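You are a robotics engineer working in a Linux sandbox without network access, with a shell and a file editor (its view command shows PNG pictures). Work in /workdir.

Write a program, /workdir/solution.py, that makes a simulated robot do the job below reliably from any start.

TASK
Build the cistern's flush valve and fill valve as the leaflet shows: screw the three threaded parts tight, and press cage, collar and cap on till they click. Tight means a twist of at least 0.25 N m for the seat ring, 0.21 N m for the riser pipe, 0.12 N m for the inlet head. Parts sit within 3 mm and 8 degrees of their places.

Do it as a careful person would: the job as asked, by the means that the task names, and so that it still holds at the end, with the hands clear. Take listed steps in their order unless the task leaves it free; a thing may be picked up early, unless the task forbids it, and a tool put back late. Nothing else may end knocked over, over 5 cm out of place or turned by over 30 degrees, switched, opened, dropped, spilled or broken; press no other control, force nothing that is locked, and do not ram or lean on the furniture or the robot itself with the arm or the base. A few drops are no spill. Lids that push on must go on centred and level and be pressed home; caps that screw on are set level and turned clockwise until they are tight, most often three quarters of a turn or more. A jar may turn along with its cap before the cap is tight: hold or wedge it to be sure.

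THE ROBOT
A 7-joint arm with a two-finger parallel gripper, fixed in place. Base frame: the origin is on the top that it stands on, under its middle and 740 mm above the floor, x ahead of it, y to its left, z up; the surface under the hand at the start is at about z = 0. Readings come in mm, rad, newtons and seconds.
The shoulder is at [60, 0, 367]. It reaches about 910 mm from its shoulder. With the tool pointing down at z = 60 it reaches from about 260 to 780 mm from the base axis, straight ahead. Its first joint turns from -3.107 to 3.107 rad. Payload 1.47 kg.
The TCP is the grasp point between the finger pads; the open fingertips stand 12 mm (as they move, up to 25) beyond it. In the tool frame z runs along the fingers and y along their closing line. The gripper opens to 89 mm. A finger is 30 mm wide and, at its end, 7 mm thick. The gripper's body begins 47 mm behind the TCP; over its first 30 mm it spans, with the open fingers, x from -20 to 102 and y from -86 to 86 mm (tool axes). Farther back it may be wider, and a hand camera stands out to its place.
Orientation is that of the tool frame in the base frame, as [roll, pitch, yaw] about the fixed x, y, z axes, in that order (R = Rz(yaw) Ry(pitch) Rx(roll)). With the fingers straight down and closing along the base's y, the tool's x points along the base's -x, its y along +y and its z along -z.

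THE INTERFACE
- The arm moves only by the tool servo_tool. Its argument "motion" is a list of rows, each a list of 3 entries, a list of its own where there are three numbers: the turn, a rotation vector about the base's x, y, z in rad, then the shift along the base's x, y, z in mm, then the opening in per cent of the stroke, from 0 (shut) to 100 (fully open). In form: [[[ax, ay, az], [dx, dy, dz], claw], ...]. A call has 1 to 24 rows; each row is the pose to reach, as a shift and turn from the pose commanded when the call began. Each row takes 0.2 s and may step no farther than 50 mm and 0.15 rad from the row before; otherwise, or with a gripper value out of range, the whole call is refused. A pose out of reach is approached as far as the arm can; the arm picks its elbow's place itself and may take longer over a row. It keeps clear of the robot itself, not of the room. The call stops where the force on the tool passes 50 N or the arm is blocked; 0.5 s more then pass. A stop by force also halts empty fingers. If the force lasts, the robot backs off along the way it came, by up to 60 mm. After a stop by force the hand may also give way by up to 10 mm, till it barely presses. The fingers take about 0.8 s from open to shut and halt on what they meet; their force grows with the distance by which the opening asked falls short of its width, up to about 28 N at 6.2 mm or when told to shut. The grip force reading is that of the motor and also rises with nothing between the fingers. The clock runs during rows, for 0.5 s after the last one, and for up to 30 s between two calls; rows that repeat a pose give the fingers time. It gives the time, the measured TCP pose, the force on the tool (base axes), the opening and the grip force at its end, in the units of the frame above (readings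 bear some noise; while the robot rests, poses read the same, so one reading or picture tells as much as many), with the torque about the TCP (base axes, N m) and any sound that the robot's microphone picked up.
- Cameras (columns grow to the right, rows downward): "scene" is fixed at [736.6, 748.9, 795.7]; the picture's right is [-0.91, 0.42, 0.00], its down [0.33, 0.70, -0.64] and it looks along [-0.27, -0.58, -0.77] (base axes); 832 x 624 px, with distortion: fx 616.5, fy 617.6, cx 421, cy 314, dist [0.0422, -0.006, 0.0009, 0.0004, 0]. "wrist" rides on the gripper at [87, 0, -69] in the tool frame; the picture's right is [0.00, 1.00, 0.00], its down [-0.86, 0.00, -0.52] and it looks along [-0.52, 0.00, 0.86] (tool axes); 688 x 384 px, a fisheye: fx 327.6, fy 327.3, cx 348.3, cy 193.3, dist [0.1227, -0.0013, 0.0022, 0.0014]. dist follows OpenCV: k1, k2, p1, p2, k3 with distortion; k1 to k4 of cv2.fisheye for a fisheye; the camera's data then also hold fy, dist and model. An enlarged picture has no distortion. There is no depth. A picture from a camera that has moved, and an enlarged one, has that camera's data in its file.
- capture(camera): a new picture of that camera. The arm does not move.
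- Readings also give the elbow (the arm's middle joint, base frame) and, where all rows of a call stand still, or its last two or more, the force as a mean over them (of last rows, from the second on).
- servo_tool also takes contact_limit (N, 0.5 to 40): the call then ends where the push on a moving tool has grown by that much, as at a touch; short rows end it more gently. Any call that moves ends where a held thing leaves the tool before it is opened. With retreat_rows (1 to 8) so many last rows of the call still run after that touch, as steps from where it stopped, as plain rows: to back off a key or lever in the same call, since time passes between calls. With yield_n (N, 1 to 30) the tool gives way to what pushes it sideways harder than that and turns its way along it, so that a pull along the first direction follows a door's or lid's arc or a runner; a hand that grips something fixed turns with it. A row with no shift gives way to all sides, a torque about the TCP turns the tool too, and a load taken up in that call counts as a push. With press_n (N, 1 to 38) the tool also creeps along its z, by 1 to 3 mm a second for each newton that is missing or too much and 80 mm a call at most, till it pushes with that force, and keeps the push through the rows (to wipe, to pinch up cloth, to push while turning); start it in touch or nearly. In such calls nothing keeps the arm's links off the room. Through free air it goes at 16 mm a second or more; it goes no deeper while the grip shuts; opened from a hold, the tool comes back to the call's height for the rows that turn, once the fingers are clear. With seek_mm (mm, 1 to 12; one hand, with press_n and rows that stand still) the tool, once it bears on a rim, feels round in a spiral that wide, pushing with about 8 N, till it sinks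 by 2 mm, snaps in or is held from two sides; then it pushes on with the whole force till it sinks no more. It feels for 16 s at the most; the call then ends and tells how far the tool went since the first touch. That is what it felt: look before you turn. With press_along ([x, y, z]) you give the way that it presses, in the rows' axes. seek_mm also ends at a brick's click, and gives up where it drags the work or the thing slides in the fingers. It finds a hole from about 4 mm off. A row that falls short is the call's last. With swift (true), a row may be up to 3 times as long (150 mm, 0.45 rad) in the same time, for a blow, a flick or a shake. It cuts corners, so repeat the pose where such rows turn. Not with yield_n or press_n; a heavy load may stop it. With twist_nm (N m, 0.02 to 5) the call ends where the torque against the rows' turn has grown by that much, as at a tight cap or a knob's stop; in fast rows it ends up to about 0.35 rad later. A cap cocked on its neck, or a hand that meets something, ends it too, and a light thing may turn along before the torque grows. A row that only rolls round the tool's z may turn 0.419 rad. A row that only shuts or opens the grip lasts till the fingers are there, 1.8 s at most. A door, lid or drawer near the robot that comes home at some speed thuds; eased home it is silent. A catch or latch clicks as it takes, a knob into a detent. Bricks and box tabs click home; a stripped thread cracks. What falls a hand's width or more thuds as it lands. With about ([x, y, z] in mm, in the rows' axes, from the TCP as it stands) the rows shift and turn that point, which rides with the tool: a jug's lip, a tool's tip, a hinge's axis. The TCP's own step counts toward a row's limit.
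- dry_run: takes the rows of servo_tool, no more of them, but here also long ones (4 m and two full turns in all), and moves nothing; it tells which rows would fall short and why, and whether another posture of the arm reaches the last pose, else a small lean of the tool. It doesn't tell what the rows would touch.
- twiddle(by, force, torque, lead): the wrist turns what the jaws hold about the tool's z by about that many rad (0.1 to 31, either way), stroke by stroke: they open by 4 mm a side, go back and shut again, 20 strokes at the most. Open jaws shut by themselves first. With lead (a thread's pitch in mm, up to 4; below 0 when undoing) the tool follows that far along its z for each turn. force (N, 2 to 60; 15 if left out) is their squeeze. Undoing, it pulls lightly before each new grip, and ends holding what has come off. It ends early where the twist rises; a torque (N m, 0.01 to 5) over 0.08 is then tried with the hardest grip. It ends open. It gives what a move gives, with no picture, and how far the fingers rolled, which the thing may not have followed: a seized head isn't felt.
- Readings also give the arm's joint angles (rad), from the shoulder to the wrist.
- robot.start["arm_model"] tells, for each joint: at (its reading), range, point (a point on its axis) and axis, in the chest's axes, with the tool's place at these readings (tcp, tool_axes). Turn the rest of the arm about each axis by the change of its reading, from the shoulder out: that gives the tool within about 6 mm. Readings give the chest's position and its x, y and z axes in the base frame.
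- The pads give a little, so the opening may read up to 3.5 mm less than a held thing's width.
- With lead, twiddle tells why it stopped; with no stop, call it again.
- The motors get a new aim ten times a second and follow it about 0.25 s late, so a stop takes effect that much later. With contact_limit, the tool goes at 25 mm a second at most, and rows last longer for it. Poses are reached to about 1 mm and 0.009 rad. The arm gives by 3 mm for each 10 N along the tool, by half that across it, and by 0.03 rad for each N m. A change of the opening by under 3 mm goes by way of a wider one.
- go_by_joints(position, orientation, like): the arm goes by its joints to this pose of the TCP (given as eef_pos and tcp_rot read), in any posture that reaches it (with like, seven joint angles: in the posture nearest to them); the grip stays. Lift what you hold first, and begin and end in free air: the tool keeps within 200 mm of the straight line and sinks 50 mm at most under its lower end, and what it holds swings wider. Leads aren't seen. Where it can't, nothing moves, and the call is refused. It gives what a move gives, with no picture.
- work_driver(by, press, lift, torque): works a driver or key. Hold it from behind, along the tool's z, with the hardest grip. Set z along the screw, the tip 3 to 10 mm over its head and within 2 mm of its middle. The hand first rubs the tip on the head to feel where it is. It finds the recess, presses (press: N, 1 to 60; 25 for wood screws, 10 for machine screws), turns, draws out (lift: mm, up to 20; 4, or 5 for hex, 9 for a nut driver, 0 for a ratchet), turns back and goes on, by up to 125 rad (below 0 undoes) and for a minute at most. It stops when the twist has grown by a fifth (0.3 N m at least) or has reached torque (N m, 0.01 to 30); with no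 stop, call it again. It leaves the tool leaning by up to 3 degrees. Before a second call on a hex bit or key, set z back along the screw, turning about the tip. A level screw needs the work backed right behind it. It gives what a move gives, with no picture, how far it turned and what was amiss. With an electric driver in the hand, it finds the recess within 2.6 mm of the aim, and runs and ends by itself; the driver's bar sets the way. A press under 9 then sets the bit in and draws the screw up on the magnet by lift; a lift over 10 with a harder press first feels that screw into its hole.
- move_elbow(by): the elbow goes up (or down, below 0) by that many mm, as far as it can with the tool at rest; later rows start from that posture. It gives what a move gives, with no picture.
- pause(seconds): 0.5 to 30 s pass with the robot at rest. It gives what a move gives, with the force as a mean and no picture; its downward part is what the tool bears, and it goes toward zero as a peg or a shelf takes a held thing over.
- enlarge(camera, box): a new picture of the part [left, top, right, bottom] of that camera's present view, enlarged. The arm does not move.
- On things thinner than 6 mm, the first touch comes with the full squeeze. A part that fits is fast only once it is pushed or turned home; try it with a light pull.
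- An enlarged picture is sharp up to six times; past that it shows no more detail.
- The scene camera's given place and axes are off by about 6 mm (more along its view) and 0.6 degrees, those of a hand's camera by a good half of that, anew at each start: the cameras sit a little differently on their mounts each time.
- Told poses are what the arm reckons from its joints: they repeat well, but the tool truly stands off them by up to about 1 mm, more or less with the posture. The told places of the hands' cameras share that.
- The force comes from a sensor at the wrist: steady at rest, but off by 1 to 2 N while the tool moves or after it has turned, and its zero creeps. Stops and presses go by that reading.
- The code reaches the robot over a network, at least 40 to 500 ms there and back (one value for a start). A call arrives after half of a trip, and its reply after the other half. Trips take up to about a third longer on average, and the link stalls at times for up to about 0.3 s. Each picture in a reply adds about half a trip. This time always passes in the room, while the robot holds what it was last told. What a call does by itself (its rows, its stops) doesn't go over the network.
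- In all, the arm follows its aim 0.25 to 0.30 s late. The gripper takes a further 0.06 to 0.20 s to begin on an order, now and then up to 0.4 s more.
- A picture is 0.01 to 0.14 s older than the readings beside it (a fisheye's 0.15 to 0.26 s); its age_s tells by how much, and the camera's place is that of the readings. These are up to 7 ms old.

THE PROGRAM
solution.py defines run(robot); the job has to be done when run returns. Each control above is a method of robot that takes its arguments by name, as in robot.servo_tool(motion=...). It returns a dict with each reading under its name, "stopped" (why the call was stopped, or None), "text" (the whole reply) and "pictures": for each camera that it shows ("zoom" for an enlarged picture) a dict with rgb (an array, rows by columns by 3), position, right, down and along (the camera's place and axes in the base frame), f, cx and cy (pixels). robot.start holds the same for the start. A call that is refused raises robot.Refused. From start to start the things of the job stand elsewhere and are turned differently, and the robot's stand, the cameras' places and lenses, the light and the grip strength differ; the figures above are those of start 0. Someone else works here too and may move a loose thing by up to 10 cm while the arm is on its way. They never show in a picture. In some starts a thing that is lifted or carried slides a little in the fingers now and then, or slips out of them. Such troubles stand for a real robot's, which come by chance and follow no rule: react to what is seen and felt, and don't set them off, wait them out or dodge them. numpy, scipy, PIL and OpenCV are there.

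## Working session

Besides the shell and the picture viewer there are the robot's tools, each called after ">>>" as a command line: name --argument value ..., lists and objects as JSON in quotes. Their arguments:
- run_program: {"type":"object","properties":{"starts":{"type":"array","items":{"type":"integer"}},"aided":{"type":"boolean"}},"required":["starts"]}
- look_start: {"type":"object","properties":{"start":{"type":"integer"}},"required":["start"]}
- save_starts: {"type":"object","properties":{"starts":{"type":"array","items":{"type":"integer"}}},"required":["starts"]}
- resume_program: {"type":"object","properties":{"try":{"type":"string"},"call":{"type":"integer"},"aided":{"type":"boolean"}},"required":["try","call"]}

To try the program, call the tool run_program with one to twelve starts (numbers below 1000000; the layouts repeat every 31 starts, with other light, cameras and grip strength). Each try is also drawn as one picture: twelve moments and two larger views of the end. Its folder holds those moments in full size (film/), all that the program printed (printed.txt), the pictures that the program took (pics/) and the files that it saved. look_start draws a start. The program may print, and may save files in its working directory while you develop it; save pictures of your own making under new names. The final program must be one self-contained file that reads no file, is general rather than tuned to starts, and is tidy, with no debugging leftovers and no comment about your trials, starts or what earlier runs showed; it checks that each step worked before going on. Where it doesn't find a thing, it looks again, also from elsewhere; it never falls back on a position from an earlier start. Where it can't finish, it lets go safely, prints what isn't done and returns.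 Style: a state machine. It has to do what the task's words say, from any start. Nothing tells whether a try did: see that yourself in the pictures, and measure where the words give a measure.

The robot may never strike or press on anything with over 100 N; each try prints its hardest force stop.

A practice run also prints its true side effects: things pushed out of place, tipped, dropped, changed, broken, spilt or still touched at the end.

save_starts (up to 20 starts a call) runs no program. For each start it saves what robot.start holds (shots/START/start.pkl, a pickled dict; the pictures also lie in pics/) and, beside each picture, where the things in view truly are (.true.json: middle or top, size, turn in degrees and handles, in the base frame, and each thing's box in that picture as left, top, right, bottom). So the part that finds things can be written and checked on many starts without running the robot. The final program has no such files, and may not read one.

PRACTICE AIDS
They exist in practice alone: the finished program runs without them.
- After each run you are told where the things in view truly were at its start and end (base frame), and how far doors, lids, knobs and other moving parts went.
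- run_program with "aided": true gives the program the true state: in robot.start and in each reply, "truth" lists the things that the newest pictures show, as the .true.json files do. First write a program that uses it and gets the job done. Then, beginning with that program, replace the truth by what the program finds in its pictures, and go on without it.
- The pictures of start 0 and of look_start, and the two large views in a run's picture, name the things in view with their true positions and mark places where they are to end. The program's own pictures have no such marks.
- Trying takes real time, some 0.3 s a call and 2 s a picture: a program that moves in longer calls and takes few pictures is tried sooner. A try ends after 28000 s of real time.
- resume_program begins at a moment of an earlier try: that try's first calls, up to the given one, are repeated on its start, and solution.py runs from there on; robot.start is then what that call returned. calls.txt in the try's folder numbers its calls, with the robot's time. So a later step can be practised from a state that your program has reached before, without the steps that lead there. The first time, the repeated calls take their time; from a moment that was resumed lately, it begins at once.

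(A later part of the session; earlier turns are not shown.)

```bash
cd /workdir; cat src/70_bench.py src/75_lookout.py
```

```text
# ---------------------------------------------------------------------------------------- what is where

MEDDLING = 100.0
ANY_TALL_PART = Block(np.array([0.0, 0.0, 75.0]), np.eye(3), (1200, 1200, 75))


class Bench:
    """Remembers the places of the things, and takes the hand safely among them."""

    def __init__(self, arm):
        self.arm = arm
        self.loose, self.mounted, self.last_seen = {}, {}, {}
        self.base = None
        self.leaflet, self.peg_block = [], []
        self.table_points = []

    @property
    def missing(self):
        held = self.arm.held and self.arm.held.shape
        return [s for s in PARTS if s not in self.loose and s not in self.mounted and s is not held]

    @property
    def stubs(self):
        return [self.mounted[shape] for shape in STUB_OFFSETS]

    def valve(self, stub):
        """The stub and the parts on it."""
        return [t for s, t in self.mounted.items() if s is stub or s in STEP_OF and STEP_OF[s].stub is stub]

    def top_of(self, stub):
        return max(thing.highest for thing in self.valve(stub))

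    def obstacles(self, but=()):
        known = [*self.loose.values(), *self.mounted.values(), *ROBOT_BODY, *self.leaflet, *self.peg_block, self.base]
        return [obstacle for obstacle in known if obstacle and obstacle not in but]

    def home_of(self, step):
        return Thing.standing(step.part, self.mounted[step.stub].middle, step.rest)

    def to_come(self, before=None):
        """The parts that are yet to be mounted, before a given one or at all, as they will then sit."""
        return [self.home_of(STEP_OF[s]) for s in PARTS[:before and PARTS.index(before)] if s not in self.mounted]

    def is_awkward(self, thing):
        """Whether a part is in the way of the work, or cannot be taken from above when its turn has come."""
        if thing.shape is not RISER and thing.highest > TALL and any(
                level_distance(thing.middle, stub.middle) < ELBOW_ROOM for stub in self.stubs):
            return True
        gone = [self.loose.get(shape) for shape in PARTS[:PARTS.index(thing.shape) + 1]]
        return not is_handy(thing, self.obstacles(gone) + self.to_come(thing.shape))

    def zones(self):
        """The room that loose things would take up if someone had moved them."""
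        zones = [Block(at_height(t.middle, t.highest / 2), np.eye(3), (MEDDLING + 30, MEDDLING + 30, t.highest / 2))
                 for t in self.loose.values()]
        return zones + [ANY_TALL_PART] * any(shape.height > TALL for shape in self.missing)

    def place_base(self, stubs):
        self.mounted.update({stub.shape: stub for stub in stubs})
        along = unit(at_height(stubs[1].middle - stubs[0].middle, 0))
        middle = at_height(stubs[0].middle - STUB_OFFSETS[OUTLET] * along, FLOOR_Z / 2)
        self.base = Block(middle, turn(bearing(along) * UP), (115, 53, FLOOR_Z / 2))

    def floors_near(self, thing):
        """The heights of the surfaces on which a part near this place may rest."""
        if thing.shape is RISER and thing.lean < UPRIGHT:
            return [PEG_BLOCK_Z, 0.0]
        blocks = [self.base] + self.peg_block[:1]
        return [0.0] + [block.highest for block in blocks if block.distance(thing.middle) < 45]

    def free_spots(self):
        """Places in easy reach that lie between things on the table, and so are on it too."""
        corners = np.array(self.table_points + [self.base.middle, self.leaflet[0].middle], np.float32)
        hull = cv2.convexHull(corners[:, :2].copy())
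        return np.array([spot for spot in at_height(SHOULDER, 0) + level_grid(620, 20)
                         if 280 < level_distance(spot, SHOULDER) < 620
                         and cv2.pointPolygonTest(hull, spot[:2].tolist(), False) > 0
                         and min(level_distance(spot, stub.middle) for stub in self.stubs) > ELBOW_ROOM + 15])

    def route_to(self, goal):
        arm = self.arm
        width = max(arm.opening, arm.claw * STROKE / 100)
        return route(arm.aim, goal, width, self.obstacles(), self.zones(), arm.held)

    def travel(self, goal):
        """Goes to a pose; first mends the arm's posture where it has become twisted."""
        arm = self.arm
        if 0.6 < arm.forearm_twist < 1.9:
            arm.raise_elbow()
        way = self.route_to(goal)
        if arm.forearm_twist > 1.9 or len(way) > 5 and not arm.can_reach(way):
            distance, azimuth, z, roll, *_ = arm.aim.polar()
            note("straighten", arm.reply["joint angles"], arm.aim.polar(), goal.polar())
            arm.follow(self.route_to(Pose.from_polar([np.clip(distance, 300, 520), azimuth, max(z, 390), roll, 0, 0])))
            if arm.aim.position[2] > 330:
                arm.straighten()
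            way = self.route_to(goal)
        arm.glide(way)

    def outlook(self, point, height, rolls=ROLLS, aside=0.0):
        """A free pose, at this height or over it, with the point under the hand or so far from the camera's side."""
        azimuth, obstacles = bearing(point - SHOULDER), self.obstacles()
        poses, costs = [], []
        for lift, roll in product((0, 60, 120), rolls):
            wish = at_height(point + aside * heading(azimuth + roll), height + lift)
            values = Pose(wish, facing(azimuth + roll)).polar()
            values[0], values[3] = np.clip(values[0], 220, 610), np.clip(values[3], ROLLS[0], ROLLS[-1])
            poses.append(Pose.from_polar(values))
            off = np.abs((poses[-1].position - wish) @ poses[-1].rotation)
            costs.append(2 * off[0] + 0.7 * off[1] + lift + 15 * abs(values[3] - self.arm.roll))
        return poses[np.argmin(costs - 20 * np.minimum(hand_clearances(poses, STROKE, obstacles), 30))]


GOOD_FIT = 0.47
SURE_FIT = 0.6
LEAFLET_SLOPE = turn([np.radians(62), 0.0, 0.0])
SEARCH_PLACES = ((250, 0), (0, -120), (-300, 0), (450, -150), (0, 120), (-550, -150), (250, -300), (-250, -350),
                 (400, 200), (-400, 200))


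def is_vivid(shape):
    """Whether the shape's colour can be told in an enlarged picture, which is exposed on its own."""
    return shape.colour not in ("white", "grey")


def by_quality(thing):
    return thing.quality


class Lookout:
    """Finds and measures the things, and tells the bench their places."""

    def __init__(self, bench):
        self.bench, self.arm, self.cameras = bench, bench.arm, Cameras(bench.arm)
        self.sightings = []

    # The base, the leaflet and the cameras

    def spot_base(self, camera):
        """Looks for the pale base with its two stubs; tells whether it was seen."""
        view, known = self.cameras.wide(camera), self.bench.base
        centres = at_height(known.middle, 0) + level_grid(84, 14) if known else at_height(SHOULDER, 0) + level_grid(700, 14)
        centres = centres[view.shows(view.project(centres))]
        if not len(centres):
            return False
        view.balance = view.table_balance(centres.mean(0) if known else view.meet(view.centre, 0))
        inside = np.vstack([border(106, 44, FLOOR_Z), border(85, 25, FLOOR_Z)])
        score, middle, yaw = find_panel(view, "white", inside, border(135, 75, 20), centres, np.arange(18) * np.pi / 18)
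        ways = [[home_in(view, Thing.standing(shape, middle + way * offset * heading(yaw), FLOOR_Z), 20)
                 for shape, offset in STUB_OFFSETS.items()] for way in (1, -1)]
        stubs = max(ways, key=lambda pair: pair[0].quality + pair[1].quality)
        note("base", camera, score, [[s.quality for s in w] for w in ways])
        if score < 0.55 or min(stub.quality for stub in stubs) < 0.12:
            return False
        self.cameras.balances[camera] = view.balance
        self.bench.place_base(stubs)
        return True

    def spot_leaflet(self):
        def on_sheet(points):
            return points @ LEAFLET_SLOPE.T + 132 * UP

        base = self.bench.base
        _, middle, yaw = find_panel(
            self.cameras.present("scene"), "white", on_sheet(np.vstack([border(203, 141), border(170, 110)])),
            on_sheet(border(218, 156)), at_height(base.middle + 300 * base.axes[:, 1], 0) + level_grid(200, 14),
            bearing(base.axes[:, 0]) + np.arange(-6, 7) / 10)
        note("leaflet", _, middle + 27 * heading(yaw + np.pi / 2), np.degrees(yaw))
        self.bench.leaflet = [Block(middle + 132 * UP, turn(yaw * UP) @ LEAFLET_SLOPE, (222, 158, 10)),
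                              Block(middle + 125 * UP + 80 * heading(yaw + np.pi / 2), turn(yaw * UP), (222, 50, 125))]

    def spot_peg_block(self, camera, riser):
        """The riser stands on the middle one of the block's three pegs."""
        foot, known = at_height(riser.middle, 0), self.bench.peg_block
        if known and level_distance(known[0].middle, foot) < 20:
            yaw = bearing(known[0].axes[:, 0])
        else:
            yaw = find_panel(self.cameras.present(camera), "wood", border(76, 18, PEG_BLOCK_Z), border(100, 42, 7),
                             foot[None], np.arange(36) * np.pi / 36)[2]
            note("peg block", foot, np.degrees(yaw))
        self.bench.peg_block = [Block(foot + 7 * UP, turn(yaw * UP), (87, 28, 7))] + [
            Block(foot + 20 * UP + side * 58 * heading(yaw), turn(yaw * UP), (half, half, 20))
            for side, half in ((-1, 13), (0, 7), (1, 13))]

    def sight_stubs(self, camera):
        sightings = []
        for index, stub in enumerate(self.bench.stubs):
            view = self.cameras.close_up(camera, stub, 14)
            if view:
                screens = self.arm.fingers()
                seen = fit(view, home_in(view, stub, 14, screens, False), 4.0, 0.004, screens)
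                note("stub", camera, stub.shape.name, seen.top, seen.quality, view=view, things=[seen])
                if seen.quality > GOOD_FIT:
                    sightings.append((view, index, view.project(seen.middle), np.linalg.norm(seen.middle - view.eye)))
        return sightings

    def calibrate_from(self, point, roll, height, aside):
        """One more look at the stubs, which betters both their places and the hand camera's mount."""
        bench = self.bench
        bench.travel(bench.outlook(point, height, roll + np.radians([0, -15, 15, -30, 30]), aside))
        if self.sightings or self.spot_base("wrist"):
            self.sightings += self.sight_stubs("wrist")
        if self.sightings:
            bench.place_base(self.cameras.calibrate("wrist", self.sightings, bench.stubs, 20.0))

    def calibrate_from_high(self):
        bench, side = self.bench, np.copysign(1, self.arm.roll)
        self.spot_leaflet()
        from_scene = self.sight_stubs("scene")
        self.sightings = []
        for roll, height, aside in ((2.0, 340, 70), (0.0, 205, 20), (-2.0, 205, 0)):
            self.calibrate_from(bench.base.middle, side * roll, height, aside)
        if min(sum(sighting[1] == index for sighting in self.sightings) for index in (0, 1)) < 2:
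            raise Setback("the stubs of the base were not seen well enough")
        self.stand_back()
        if len(from_scene) < 2:
            from_scene = self.sight_stubs_anew_from_scene() or from_scene
        self.cameras.calibrate("scene", from_scene, bench.stubs, 0.01)
        self.spot_leaflet()

    def sight_stubs_anew_from_scene(self):
        stubs = self.bench.stubs
        sightings = self.sight_stubs("scene") if self.spot_base("scene") else []
        self.bench.place_base(stubs)
        return sightings

    def calibrate_from_near(self):
        side = np.copysign(1, self.arm.roll)
        for stub, roll in zip(self.bench.stubs, (1.3, -1.3)):
            self.calibrate_from(stub.middle, side * roll, 105, 0)

    def stand_back(self):
        """Takes the hand high up, to where it hides least of the work from the scene camera."""
        scene, base, roll = self.cameras.present("scene"), self.bench.base, np.clip(self.arm.roll, -1.5, 1.5)
        work = scene.project(base.middle + np.outer(np.arange(-600, 601, 100), base.axes[:, 0]))
        poses = [Pose.from_polar([280, bearing(base.middle - SHOULDER) + swing, 430, roll, 0, 0])
                 for swing in (0, -0.4, 0.4, -0.8)]
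        self.bench.travel(max(poses, key=lambda pose: min(
            np.linalg.norm(work - scene.project(pose.position), axis=1).min(), 170)))

    # The loose parts

    def measure(self, view, rough):
        """The best fit of a loose part near a rough place."""
        shape, screens = rough.shape, self.arm.fingers()
        standing = abs(rough.axis[2]) > np.cos(UPRIGHT)
        if standing:
            axes, doubts = [UP] if shape.reversible else [UP, -UP], ((3.0, 3.0, 0.5), 0.002)
        else:
            ends = [rough.axis] if shape.reversible else [rough.axis, rough.axis * [-1, -1, 1]]
            axes = [turn(k * UP * 3 / max(shape.height, 25)) @ end for end in ends for k in range(-2, 3)]
            doubts = 3.0, 0.08
        best = Thing(shape, rough.middle, rough.axis)
        for floor in self.bench.floors_near(rough):
            guesses = [Thing(shape, view.meet(view.project(rough.middle), floor + shape.depth_below_middle(axis)), axis)
                       for axis in axes]
            for guess in sorted((home_in(view, g, 20, screens, is_vivid(shape)) for g in guesses), key=by_quality)[-2:]:
                seen = fit(view, guess, *doubts, screens)
                if standing:
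                    seen.middle, seen.axis = at_height(seen.middle, guess.middle[2]), guess.axis
                best = max(best, seen, key=by_quality)
        return best.moved(max(-best.lowest, 0) * UP)

    def identify(self, camera, rough):
        """Looks closely at a likely place, and notes the part of that colour which fits it best."""
        bench, view = self.bench, self.cameras.close_up(camera, rough, 16)
        if not view:
            return
        alike = [s for s in (*bench.loose, *bench.missing)
                 if s.colour == rough.shape.colour and abs(np.log(s.size / rough.shape.size)) < 0.5]
        fits = [self.measure(view, Thing(shape, rough.middle, rough.axis)) for shape in alike]
        best = max(fits, key=by_quality)
        note("identify", camera, rough.shape.name, rough.quality, [(t.shape.name, t.quality) for t in fits], best.middle, best.axis, view=view, things=[best])
        if best.quality > max(GOOD_FIT, bench.loose[best.shape].quality if best.shape in bench.loose else 0):
            bench.loose[best.shape] = best
            bench.table_points.append(best.middle)
            if best.shape is RISER and best.lean < UPRIGHT and best.lowest > PEG_BLOCK_Z / 2:
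                self.spot_peg_block(camera, best)

    def look_for(self, camera, view, shape, axes, floor, near=None):
        """Searches a view for one part, anywhere on the table or where it may have been moved from near."""
        bench, before = self.bench, self.bench.loose.get(shape)

        def admit(point):
            return (90 < level_distance(point, SHOULDER) < 930 and ROBOT_BODY[0].distance(at_height(point, 85)) > -16
                    and (near is None or level_distance(point, near) < MEDDLING + 50)
                    and not bench.leaflet[0].hides(point[None] + 45 * UP, view.eye)[0])

        def covers(other, pixel):
            spine = view.project(np.linspace(other.foot, other.top, 9))
            return np.linalg.norm(spine - pixel, axis=1).min() < 0.5 * other.shape.radius * view.scale(other.middle)

        others = [t for t in (*bench.loose.values(), *bench.mounted.values())
                  if t.shape is not shape and t.shape.colour == shape.colour]
        found = [t for t in scan(view, shape, axes, floor, admit)
                 if t.quality > 0.2 and not any(covers(other, view.project(t.middle)) for other in others)]
        for rough in found[:3]:
            if bench.loose.get(shape) is before:
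                self.identify(camera, rough)

    def look_round(self, cameras, wanted):
        """Searches for the missing parts, first standing and then fallen; tells whether the wanted ones are known."""
        views = {}
        for fallen, camera in product((False, True), cameras):
            if camera not in views:
                views[camera] = self.cameras.wide(camera)
            for shape in self.bench.missing:
                floor = PEG_BLOCK_Z if shape is RISER and not fallen else 0.0
                self.look_for(camera, views[camera], shape, fallen_axes(shape) if fallen else [UP], floor)
            if all(shape in self.bench.loose for shape in wanted):
                return True
        return False

    def search(self, wanted):
        """Looks with both cameras, from one place after another; tells whether the wanted parts were found."""
        bench = self.bench

        def found_from_over(place, height):
            bench.travel(bench.outlook(place, height, aside=height / 3))
            return self.look_round(["wrist", "scene"], wanted)

        self.arm.set_claw(STROKE)
        if any(found_from_over(bench.last_seen[shape], 240) for shape in wanted if shape in bench.last_seen):
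            return True
        self.stand_back()
        return self.look_round(["scene"], wanted) or any(
            found_from_over(bench.base.middle + bench.base.axes @ [*place, 0], 330) for place in SEARCH_PLACES)

    def refresh(self, point):
        """Sees whether the loose parts round a point are still where they were."""
        bench, view = self.bench, self.cameras.wide("wrist")
        for known in [t for t in bench.loose.values() if level_distance(t.middle, point) < 2.3 * MEDDLING]:
            seen = home_in(view, known, 12, self.arm.fingers()) if view.shows(view.project(known.middle)) else None
            note("refresh", known.shape.name, seen and (seen.quality, seen.middle - known.middle))
            if seen and seen.quality > 0.35:
                known.middle = seen.middle
            else:
                known.quality = min(known.quality, SURE_FIT)
                self.look_for("wrist", view, known.shape, [known.axis], known.lowest, known.middle)

    def inspect(self, shape):
        """Measures a loose part under the hand, and its neighbours; forgets the part if it has gone."""
        bench = self.bench
        self.refresh(bench.loose[shape].middle)
        known = bench.loose.pop(shape)
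        bench.last_seen[shape] = known.middle
        self.identify("wrist", known)
        if shape not in bench.loose:
            raise Setback(f"the {shape.name} is not where it was")

    # The part in the hand and the parts on the valves

    def likeliest_fit(self, view, expected, others, shift_doubt, lean_doubt, screens, axes=np.eye(3)):
        """Fits a thing from where it is expected, and from those other guesses that suit the picture best."""
        best = fit(view, expected, shift_doubt, lean_doubt, screens, axes)
        if best.quality < 0.8:
            ranked = sorted(others, key=lambda guess: -home_in(view, guess, 1, screens, False).quality)
            rival = max((fit(view, guess, shift_doubt, lean_doubt, screens, axes) for guess in ranked[:5]), key=by_quality)
            if rival.quality > best.quality + 0.04:
                return rival
        return best

    def measure_held(self):
        """Measures the part in the fingers, where it may have slid or tipped; tells whether it was seen."""
        arm = self.arm
        view = self.cameras.close_up("wrist", arm.pose.to_world(arm.held), 12)
        if not view:
            return False
        pose, pads = arm.pose, (tip_depth(arm.opening) - 8) * UP
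        slid = [pose.to_world(arm.held.moved([x, 0, z]).pivoted(turn([0, pitch, 0]), pads))
                for x, z, pitch in product(range(-6, 7, 3), range(-6, 13, 3), (0, -0.06, 0.06, -0.14, 0.14, -0.3, 0.3))]
        seen = pose.to_tool(self.likeliest_fit(view, pose.to_world(arm.held), slid, (2.5, 0.5, 2.5), (0.004, 0.05, 0.004),
                                               arm.fingers(), pose.rotation))
        note("in hand", seen.middle, seen.axis, "moved", seen.middle - arm.held.middle, seen.quality, view=view, things=[pose.to_world(seen)])
        if seen.quality > 0.4:
            arm.held = seen
        return seen.quality > 0.4

    def measure_guide(self, guide):
        """Where the hand camera sees the top of a mounted thing from here."""
        arm, view = self.arm, self.cameras.close_up("wrist", guide, 6)
        if not view:
            return guide.top
        screens = [*arm.fingers(), arm.pose.to_world(arm.held), *(t for t in self.bench.mounted.values() if t is not guide)]
        seen = fit(view, guide, (1, 1, 0.5), 0.02 if guide.shape is TUBE else 0.004, screens)
        note("guide", seen.top - guide.top, seen.axis, seen.quality, view=view, things=[seen], screens=screens)
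        return seen.top if seen.quality > GOOD_FIT else guide.top

    def measure_mounted(self, expected):
        """Looks at a part that has been put on its valve; None if it is not seen there."""
        view = self.cameras.close_up("wrist", expected, 12)
        if not view:
            return None
        step, mounted = STEP_OF[expected.shape], self.bench.mounted
        screens = self.arm.fingers() + [t for t in self.bench.valve(step.stub) if t.shape is not step.part]
        axes = [UP] + [unit(UP + 7 / step.part.height ** 1.5 * heading(k * np.pi / 3)) for k in range(6)]
        stuck = [Thing(step.part, at_height(expected.middle, z + step.part.height / 2), axis)
                 for z in np.arange(step.rest, mounted[step.guide].top[2] + 6, 3) for axis in axes]
        seen = self.likeliest_fit(view, expected, stuck, (1, 1, 3), 0.04, screens)
        coloured = home_in(view, seen, 1, screens, is_vivid(step.part)).quality
        note("mounted", seen.foot - at_height(mounted[step.stub].middle, step.rest), seen.axis, seen.quality, coloured, view=view, things=[seen], screens=screens)
        return seen if seen.quality > GOOD_FIT and coloured > 0.1 else None
```

```bash
cd /workdir; cat src/30_arm.py src/40_room.py src/50_eyes.py; cat dev/hdrop.py
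```

```text
# ---------------------------------------------------------------------------------------- moving

SHOULDER = np.array([60.0, 0.0, 367.0])
STROKE = 88.8
PALM_DEPTH = 47.0


class Setback(Exception):
    """An action did not work out; the job goes on after a fresh look."""


@dataclass(eq=False)
class Pose:
    position: np.ndarray
    rotation: np.ndarray

    def shifted(self, shift):
        return Pose(self.position + shift, self.rotation)

    def turned(self, rotation, pivot):
        return Pose(pivot + rotation @ (self.position - pivot), rotation @ self.rotation)

    def towards(self, other, share):
        return Pose(self.position + share * (other.position - self.position),
                    turn(share * self.turn_to(other)) @ self.rotation)

    def turn_to(self, other):
        return Rotation.from_matrix(other.rotation @ self.rotation.T).as_rotvec()

    def to_world(self, thing):
        return thing.moved(self.position, self.rotation)

    def to_tool(self, thing):
        return thing.moved(-self.position @ self.rotation, self.rotation.T)

    @cached_property
    def wrist(self):
        """About where the forearm ends."""
        along = self.rotation[:, 2]
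        above = self.position - 247 * along
        return above + 76 * unit(np.cross(np.cross(UP, above - SHOULDER), along))

    @property
    def in_reach(self):
        return level_distance(self.wrist, SHOULDER) > 120 and np.linalg.norm(self.wrist - SHOULDER) < 638

    def polar(self):
        """Distance and bearing from the shoulder, height, roll from that bearing, and two leans."""
        swing = Rotation.from_matrix(turn_between(-UP, self.rotation[:, 2]))
        azimuth = bearing(self.position - SHOULDER)
        roll = wrap(bearing(swing.inv().apply(self.rotation[:, 0])) - azimuth)
        leans = (turn(-azimuth * UP) @ swing.as_rotvec())[:2]
        return np.array([level_distance(self.position, SHOULDER), azimuth, self.position[2], roll, *leans])

    @staticmethod
    def from_polar(values):
        distance, azimuth, z, roll, *leans = values
        return Pose(at_height(SHOULDER + distance * heading(azimuth), z),
                    turn(azimuth * UP) @ turn([*leans, 0.0]) @ facing(roll))


def facing(yaw, pitch=0.0):
    """Fingers down with the camera on the side of yaw, then pitched about their closing line."""
    return np.column_stack([heading(yaw), heading(yaw - np.pi / 2), -UP]) @ turn([0.0, pitch, 0.0])


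def tip_depth(width):
    """How far the fingertips stand beyond the TCP; they swing on links 55 mm long."""
    return np.sqrt(55.0 ** 2 - (width / 2 - 9.0) ** 2) - 30.0


def straight(start, goal, step=40.0, turn_step=0.13):
    count = max(np.linalg.norm(goal.position - start.position) / step,
                np.linalg.norm(start.turn_to(goal)) / turn_step)
    return [start.towards(goal, share) for share in np.linspace(0, 1, int(count) + 2)[1:]]


class Arm:
    """Moves the tool, and keeps track of the commanded pose, from which all rows are counted."""

    def __init__(self, robot):
        self.robot, self.reply = robot, robot.start
        self.aim, self.aim_readings = self.pose, 1
        self.claw = min(100.0, 100 * self.opening / STROKE)
        self.held = None
        self.held_width = 0.0
        self.heard = Counter()
        self.at_rest = True

    @property
    def pose(self):
        return Pose(np.array(self.reply["eef_pos"], float),
                    Rotation.from_euler("xyz", self.reply["tcp_rot"]).as_matrix())

    @property
    def opening(self):
        return float(self.reply["opening"])

    @property
    def held_foot(self):
        return self.pose.to_world(self.held).foot

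    @property
    def roll(self):
        return self.aim.polar()[3]

    @property
    def forearm_twist(self):
        return abs(self.reply["joint angles"][4])

    def ask(self, control, **arguments):
        """Calls the robot, and counts the parts that are heard to snap home or to pop off again."""
        reply = getattr(self.robot, control)(**arguments)
        self.heard.update({sound: str(reply.get("heard")).count(sound) for sound in ("snap", "pop")})
        return reply

    def act(self, control, **arguments):
        """Calls a control that gives readings; returns why it ended early, or an empty text."""
        self.reply = self.ask(control, **arguments)
        self.at_rest = control == "pause"
        return self.reply["stopped"] or ("the arm fell short" if "out of reach" in self.reply["text"] else "")

    def rest(self):
        if not self.at_rest:
            self.act("pause", seconds=0.5)
            self.check_hold()

    def check_hold(self):
        left = "left the tool" in str(self.reply["stopped"])
        if self.held and left:
            self.act("pause", seconds=1.0)
        if self.held and self.opening < max(self.held_width - 20, 4):
            name, self.held = self.held.shape.name, None
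            raise Setback(f"the {name} slipped out of the fingers")

    def forget_aim(self):
        self.aim, self.aim_readings = self.pose, 0

    def rows(self, poses):
        return [[self.aim.turn_to(p).tolist(), (p.position - self.aim.position).tolist(), self.claw] for p in poses]

    def can_reach(self, poses):
        some = poses[::-(len(poses) // 24 + 1)][::-1]
        return "fall short" not in self.ask("dry_run", motion=self.rows(some))["text"]

    def follow(self, poses, **options):
        """Runs through the poses; returns why it stopped early, or an empty text."""
        for first in range(0, len(poses), 24):
            batch = poses[first:first + 24]
            stopped = self.act("servo_tool", motion=self.rows(batch), **options)
            self.update_aim([self.aim] + batch, stopped)
            self.check_hold()
            if stopped:
                return stopped
        return ""

    def update_aim(self, path, stopped):
        now = self.pose
        if "on the row's line" in stopped:
            line = path[:1] + [pose for a, b in zip(path, path[1:]) for pose in straight(a, b, 0.25)]
            self.aim = min(line, key=lambda pose: np.linalg.norm(pose.position - now.position))
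        elif stopped or np.linalg.norm(now.position - path[-1].position) > 16:
            self.forget_aim()
        elif np.linalg.norm(self.reply["ft_force"]) < 1.5 and np.linalg.norm(now.position - path[0].position) > 8:
            self.aim_readings += 1
            self.aim = path[-1].towards(now, 1 / min(self.aim_readings, 6))
        else:
            self.aim = path[-1]

    def glide(self, poses):
        stopped = self.follow(poses)
        if stopped:
            raise Setback(f"a free move ended early ({stopped})")

    def move(self, goal, step=30.0):
        self.glide(straight(self.aim, goal, step))

    def rise(self, by, step=20.0):
        self.move(self.aim.shifted(by * UP), step)

    def feel(self, legs, limit):
        """Moves along legs (goal, length of a row) till something is touched; tells whether it was."""
        poses = [self.aim]
        for goal, step in legs:
            poses += straight(poses[-1], goal, step)
        return bool(self.follow(poses[1:], contact_limit=limit))

    def spin(self, angle, step, sink=0.0, **options):
        """Rolls clockwise round the tool's axis; tells whether the twist ended it."""
        goal = self.aim.shifted(-sink * UP)
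        poses = [Pose(self.aim.towards(goal, share).position, self.aim.rotation @ turn(share * angle * UP))
                 for share in np.linspace(0, 1, int(abs(angle) / step) + 2)[1:]]
        return "torque" in self.follow(poses, **options)

    def set_claw(self, width):
        """Sets the opening that the fingers take during the next move."""
        self.held = None
        self.claw = float(np.clip(100 * width / STROKE, 0, 100))

    def open_to(self, width):
        self.set_claw(width)
        self.follow([self.aim])

    def raise_elbow(self):
        self.act("move_elbow", by=200)
        self.forget_aim()
        self.check_hold()

    def straighten(self):
        """Changes to the posture in which the whole arm stands in one upright plane."""
        _, azimuth, _, roll, *_ = self.aim.polar().tolist()
        self.act("go_by_joints", position=self.aim.position.tolist(), like=[azimuth, -0.3, 0, 2.3, 0, 1.2, -roll],
                 orientation=Rotation.from_matrix(self.aim.rotation).as_euler("xyz").tolist())
        self.forget_aim()
        self.check_hold()

    def fingers(self):
        pose, half = self.pose, self.opening / 2
        return [Block(pose.position + pose.rotation @ [0, side * (half + y), tip_depth(self.opening) - z],
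                      pose.rotation, size)
                for side in (-1, 1) for y, z, size in ((3.5, 25, (16, 4.2, 26)), (10, 45, (16, 9, 34)))]


# ---------------------------------------------------------------------------------------- keeping clear

ROBOT_BODY = [Block(np.array([1.0, 42.0, 85.0]), np.eye(3), (138, 174, 17)),
              Block(np.array([60.0, 0.0, 220.0]), np.eye(3), (55, 55, 220)),
              Block(np.array([-103.0, 168.0, 500.0]), np.eye(3), (30, 30, 500))]
ROLLS = np.radians(np.arange(-135, 136, 15))


def roll_cost(roll):
    """Wide rolls bring the last joint near its end, and tempt the wrist to flip."""
    return 2 * np.abs(roll) + 20 * np.maximum(np.abs(roll) - 1.6, 0)


@cache
def hand_balls(width):
    """Balls (x, y, z, radius) that cover the hand, in the tool's axes."""
    half, tip = width / 2, tip_depth(width)
    balls = [(0, 0, -68, 21), (0, 0, -180, 46), (0, 0, -240, 50), (0, 0, -290, 50), (-47, 0, -102, 22),
             (-47, 0, -127, 22), (93, 0, -79, 24), (70, 0, -96, 13), (50, 0, -110, 13)]
    for side in (-1, 1):
        balls += [(x, side * (half + y), tip - 0.5, 0.5) for x in (-14.6, 14.6) for y in (0.5, 6.5)]
        balls += [(x, side * (half + 3.5), tip - z, 3.5) for x in (-11.5, -6, 0, 6, 11.5) for z in (3.5, 10)]
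        balls += [(x, side * (half + 7), tip - z, 7) for x in (-9, 0, 9) for z in (18, 28, 40)]
        balls += [(0, side * (half + y), tip - z, 13) for y, z in ((13, 44), (24, 60), (35, 76))]
        balls += [(0, side * 32, -68, 21), (0, side * 24, -95, 31), (0, side * 15, -130, 40)]
    return np.array(balls, float)


def hand_clearances(poses, width, obstacles, held=None):
    """For each pose, the least gap from hand, forearm and held part to the obstacles."""
    balls = hand_balls(width)
    if held:
        heights = np.linspace(3, held.shape.height - 3, int(held.shape.height / 15) + 2)[:, None]
        skin = held.revolve(held.shape.radius - 3, heights, np.arange(10) * np.pi / 5)
        balls = np.vstack([balls, np.column_stack([skin, np.full(len(skin), 4.0)])])
    centres = np.zeros((len(poses), len(balls) + 7, 3))
    for row, pose in zip(centres, poses):
        bend = np.sqrt(max(325 ** 2 - np.sum((pose.wrist - SHOULDER) ** 2) / 4, 0.0))
        row[:-7] = balls[:, :3] @ pose.rotation.T + pose.position
        row[-7:] = np.linspace(pose.wrist, (pose.wrist + SHOULDER) / 2 + 0.5 * bend * UP, 7)
    gaps = np.full(len(poses), 60.0)
    for obstacle in obstacles:
        radii = np.append(balls[:, 3], np.full(7, -np.inf if obstacle in ROBOT_BODY else 52.0))
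        extent = obstacle.shape.size / 2 if isinstance(obstacle, Thing) else np.linalg.norm(obstacle.half)
        which, ball = np.nonzero(np.linalg.norm(centres - obstacle.middle, axis=2) - radii - extent < gaps[:, None])
        np.minimum.at(gaps, which, obstacle.distance(centres[which, ball]) - radii[ball])
    return gaps


def lowest_of_hand(pose, width):
    balls = hand_balls(width)
    return float((balls[:, :3] @ pose.rotation[2] - balls[:, 3]).min() + pose.position[2])


def sweep(start, goal):
    """Poses from one set of polar values to another, slow at both ends and never beyond reach."""
    change = goal - start
    length = np.linalg.norm([change[0], change[1] * max(start[0], goal[0]), change[2]])
    angle = abs(change[1] + change[3]) + np.hypot(*change[4:]) + abs(change[1]) * np.abs([start[4:], goal[4:]]).max()
    count = max(length / 44, angle / 0.14)
    steps = np.array([0.5, *np.ones(int(count)), 0.5] if count > 0.5 else [1.0])
    poses = []
    for share in np.cumsum(steps) / steps.sum():
        values = start + share * change
        while np.linalg.norm(Pose.from_polar(values).wrist - SHOULDER) > 640 and values[0] > 300:
            values[0] -= 2
        poses.append(Pose.from_polar(values))
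    return poses


def route(start, goal, width, obstacles, zones, held):
    """Up, across and down again, at the least height that clears the obstacles well and passes over the zones."""
    tight = min(10.0, hand_clearances([start, goal], width, obstacles, held).min() - 2)
    first, last = start.polar(), goal.polar()
    best = (-np.inf, None)
    for height in np.arange(max(first[2], last[2]), max(first[2], last[2], 440) + 1, 20):
        corners = [first, first.copy(), last.copy(), last]
        for corner in corners[1:3]:
            corner[0] += np.clip(230 - corner[0], 0, 0.4 * (height - corner[2]))
            corner[2] = height
        up, across, down = (sweep(a, b) if np.abs(a - b).max() > 1e-6 else [] for a, b in zip(corners, corners[1:]))
        poses = up + across + down or [goal]
        gaps = hand_clearances(poses, width, obstacles, held)
        spare = min(gaps.min() - tight, gaps[len(up) + 1:len(up) + len(across) - 2].min(initial=99) - 28,
                    hand_clearances(across[1:-1], width, zones, held).min(initial=99) - 6)
        if spare > best[0] + 1 or spare >= 0:
            best = spare, poses
        if spare >= 0:
            break
    return [pose for a, b in zip([start] + best[1], best[1]) for pose in straight(a, b, 47, 0.144)]


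# ---------------------------------------------------------------------------------------- cameras

MOUNT_DOUBTS = {"scene": np.array([6, 6, 10, 0.01, 0.01, 0.01]), "wrist": np.array([3.5, 3.5, 4, 0.005, 0.005, 0.005])}


class Cameras:
    """Takes pictures, and knows how each camera truly sits and how it tints."""

    def __init__(self, arm):
        self.arm = arm
        self.mounts = {name: np.zeros(6) for name in MOUNT_DOUBTS}
        self.balances = {name: np.ones(3) for name in MOUNT_DOUBTS}
        self.latest = {}

    def view(self, camera, picture):
        return View(picture, self.mounts[camera], self.balances[camera])

    def wide(self, camera):
        self.arm.rest()
        picture = self.arm.ask("capture", camera=camera)["pictures"][camera]
        self.latest[camera] = picture, self.arm.pose
        return self.view(camera, picture)

    def present(self, camera):
        """The camera where it is now, with an old picture."""
        picture, then = self.latest[camera]
        view, now = self.view(camera, picture), self.arm.pose
        if camera == "wrist":
            change = now.rotation @ then.rotation.T
            view.eye, view.axes = now.position + change @ (view.eye - then.position), view.axes @ change.T
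        return view

    def close_up(self, camera, thing, margin):
        """An enlarged picture of the thing and of margin mm round it; None if it is out of view."""
        self.arm.rest()
        view = self.present(camera)
        if not view.shows(view.project(thing.middle)):
            return None
        hull = view.project(thing.revolve(thing.shape.radius, np.array([[0], [thing.shape.height]]), np.arange(12) / 1.9))
        middle = (hull.min(0) + hull.max(0)) / 2
        half = np.maximum(np.ptp(hull, axis=0) / 2 + margin * view.scale(thing.middle), view.extent[0] / 11)
        box = np.clip([middle - half, middle + half], 0, view.extent).astype(int)
        return self.view(camera, self.arm.ask("enlarge", camera=camera, box=box.ravel().tolist())["pictures"]["zoom"])

    def calibrate(self, camera, sightings, things, doubt):
        """Finds the camera's mount, and the level places of the things, from sightings
        (view, index of the thing, pixel of its middle, its distance). Returns the things."""
        def placed(x):
            return [thing.moved(at_height(x[6 + 2 * i:] * doubt, 0)) for i, thing in enumerate(things)]

        def residuals(x):
            errors = []
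            for view, index, pixel, distance in sightings:
                view.remount(x[:6] * MOUNT_DOUBTS[camera])
                point = placed(x)[index].middle
                errors += [*(view.project(point) - pixel) / view.scale(point) / (0.2 + distance / 2000),
                           (np.linalg.norm(point - view.eye) / distance - 1) / 0.01]
            return np.concatenate([x, errors / (1 + np.square(errors) / 9) ** 0.25])

        x = least_squares(residuals, np.zeros(6 + 2 * len(things))).x
        self.mounts[camera] = x[:6] * MOUNT_DOUBTS[camera]
        note("mount", camera, self.mounts[camera][:3], 1000 * self.mounts[camera][3:], [t.foot for t in placed(x)], np.abs(residuals(x)).max())
        return placed(x)


def hook(job):
    arm, bench = job.arm, job.bench
    rng = np.random.default_rng(int(abs(sum(job.robot.start['eef_pos'])) * 10) + int(job.robot.start['pictures']['scene']['position'][0] * 10) % 1000 + DROP_SEED)
    pool = [s for s in STEPS if s.part.name in DROP_POOL] if DROP_POOL else STEPS
    job.steps = [pool[i] for i in rng.permutation(len(pool))[:DROP_N]]
    job.awkward_part = lambda: None
    job.lost_part = lambda: None
    dropped = {}
    def done(word):
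        _print(f"DROP {job.step.part.name}: {word} after {arm.reply['clock'] - dropped.get(job.step.part, 0):.0f} s, picks {job.visits[State.PICK]}")
        print("DROP", word)
        job.steps.pop(0); job.visits.clear()
        return State.DECIDE if arm.reply['clock'] < 1000 else State.END
    def mount():
        step = job.step
        if step.part in dropped:
            job.lookout.measure_held()
            job.set_down()
            return done("recovered")
        yaw = bearing(job.on_valve(step, 0) - SHOULDER)
        way = bench.route_to(job.carrying(job.on_valve(step, max(step.rest + step.sink + 25, 75)), yaw))
        n = int(rng.integers(2, max(len(way), 3)))
        way = way[:n + 2]
        arm.glide(way[:-24])
        way = way[-24:]
        rows = arm.rows(way)
        arm.set_claw(arm.opening + 6)
        for row in rows[-3:]: row[2] = arm.claw
        arm.act("servo_tool", motion=rows); arm.forget_aim()
        dropped[step.part] = arm.reply['clock']
        job.visits.clear()
        raise Setback(f"TEST DROP of the {step.part.name} at {arm.pose.position.round()}")
    def give_up():
        if arm.held:
            try: job.set_down()
            except Setback: arm.open_to(80)
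        return done("FAILED")
    job.mount, job.give_up = mount, give_up
MOST_SETBACKS = 6
DROP_N = 9
DROP_SEED = 0
DROP_POOL = ()
```

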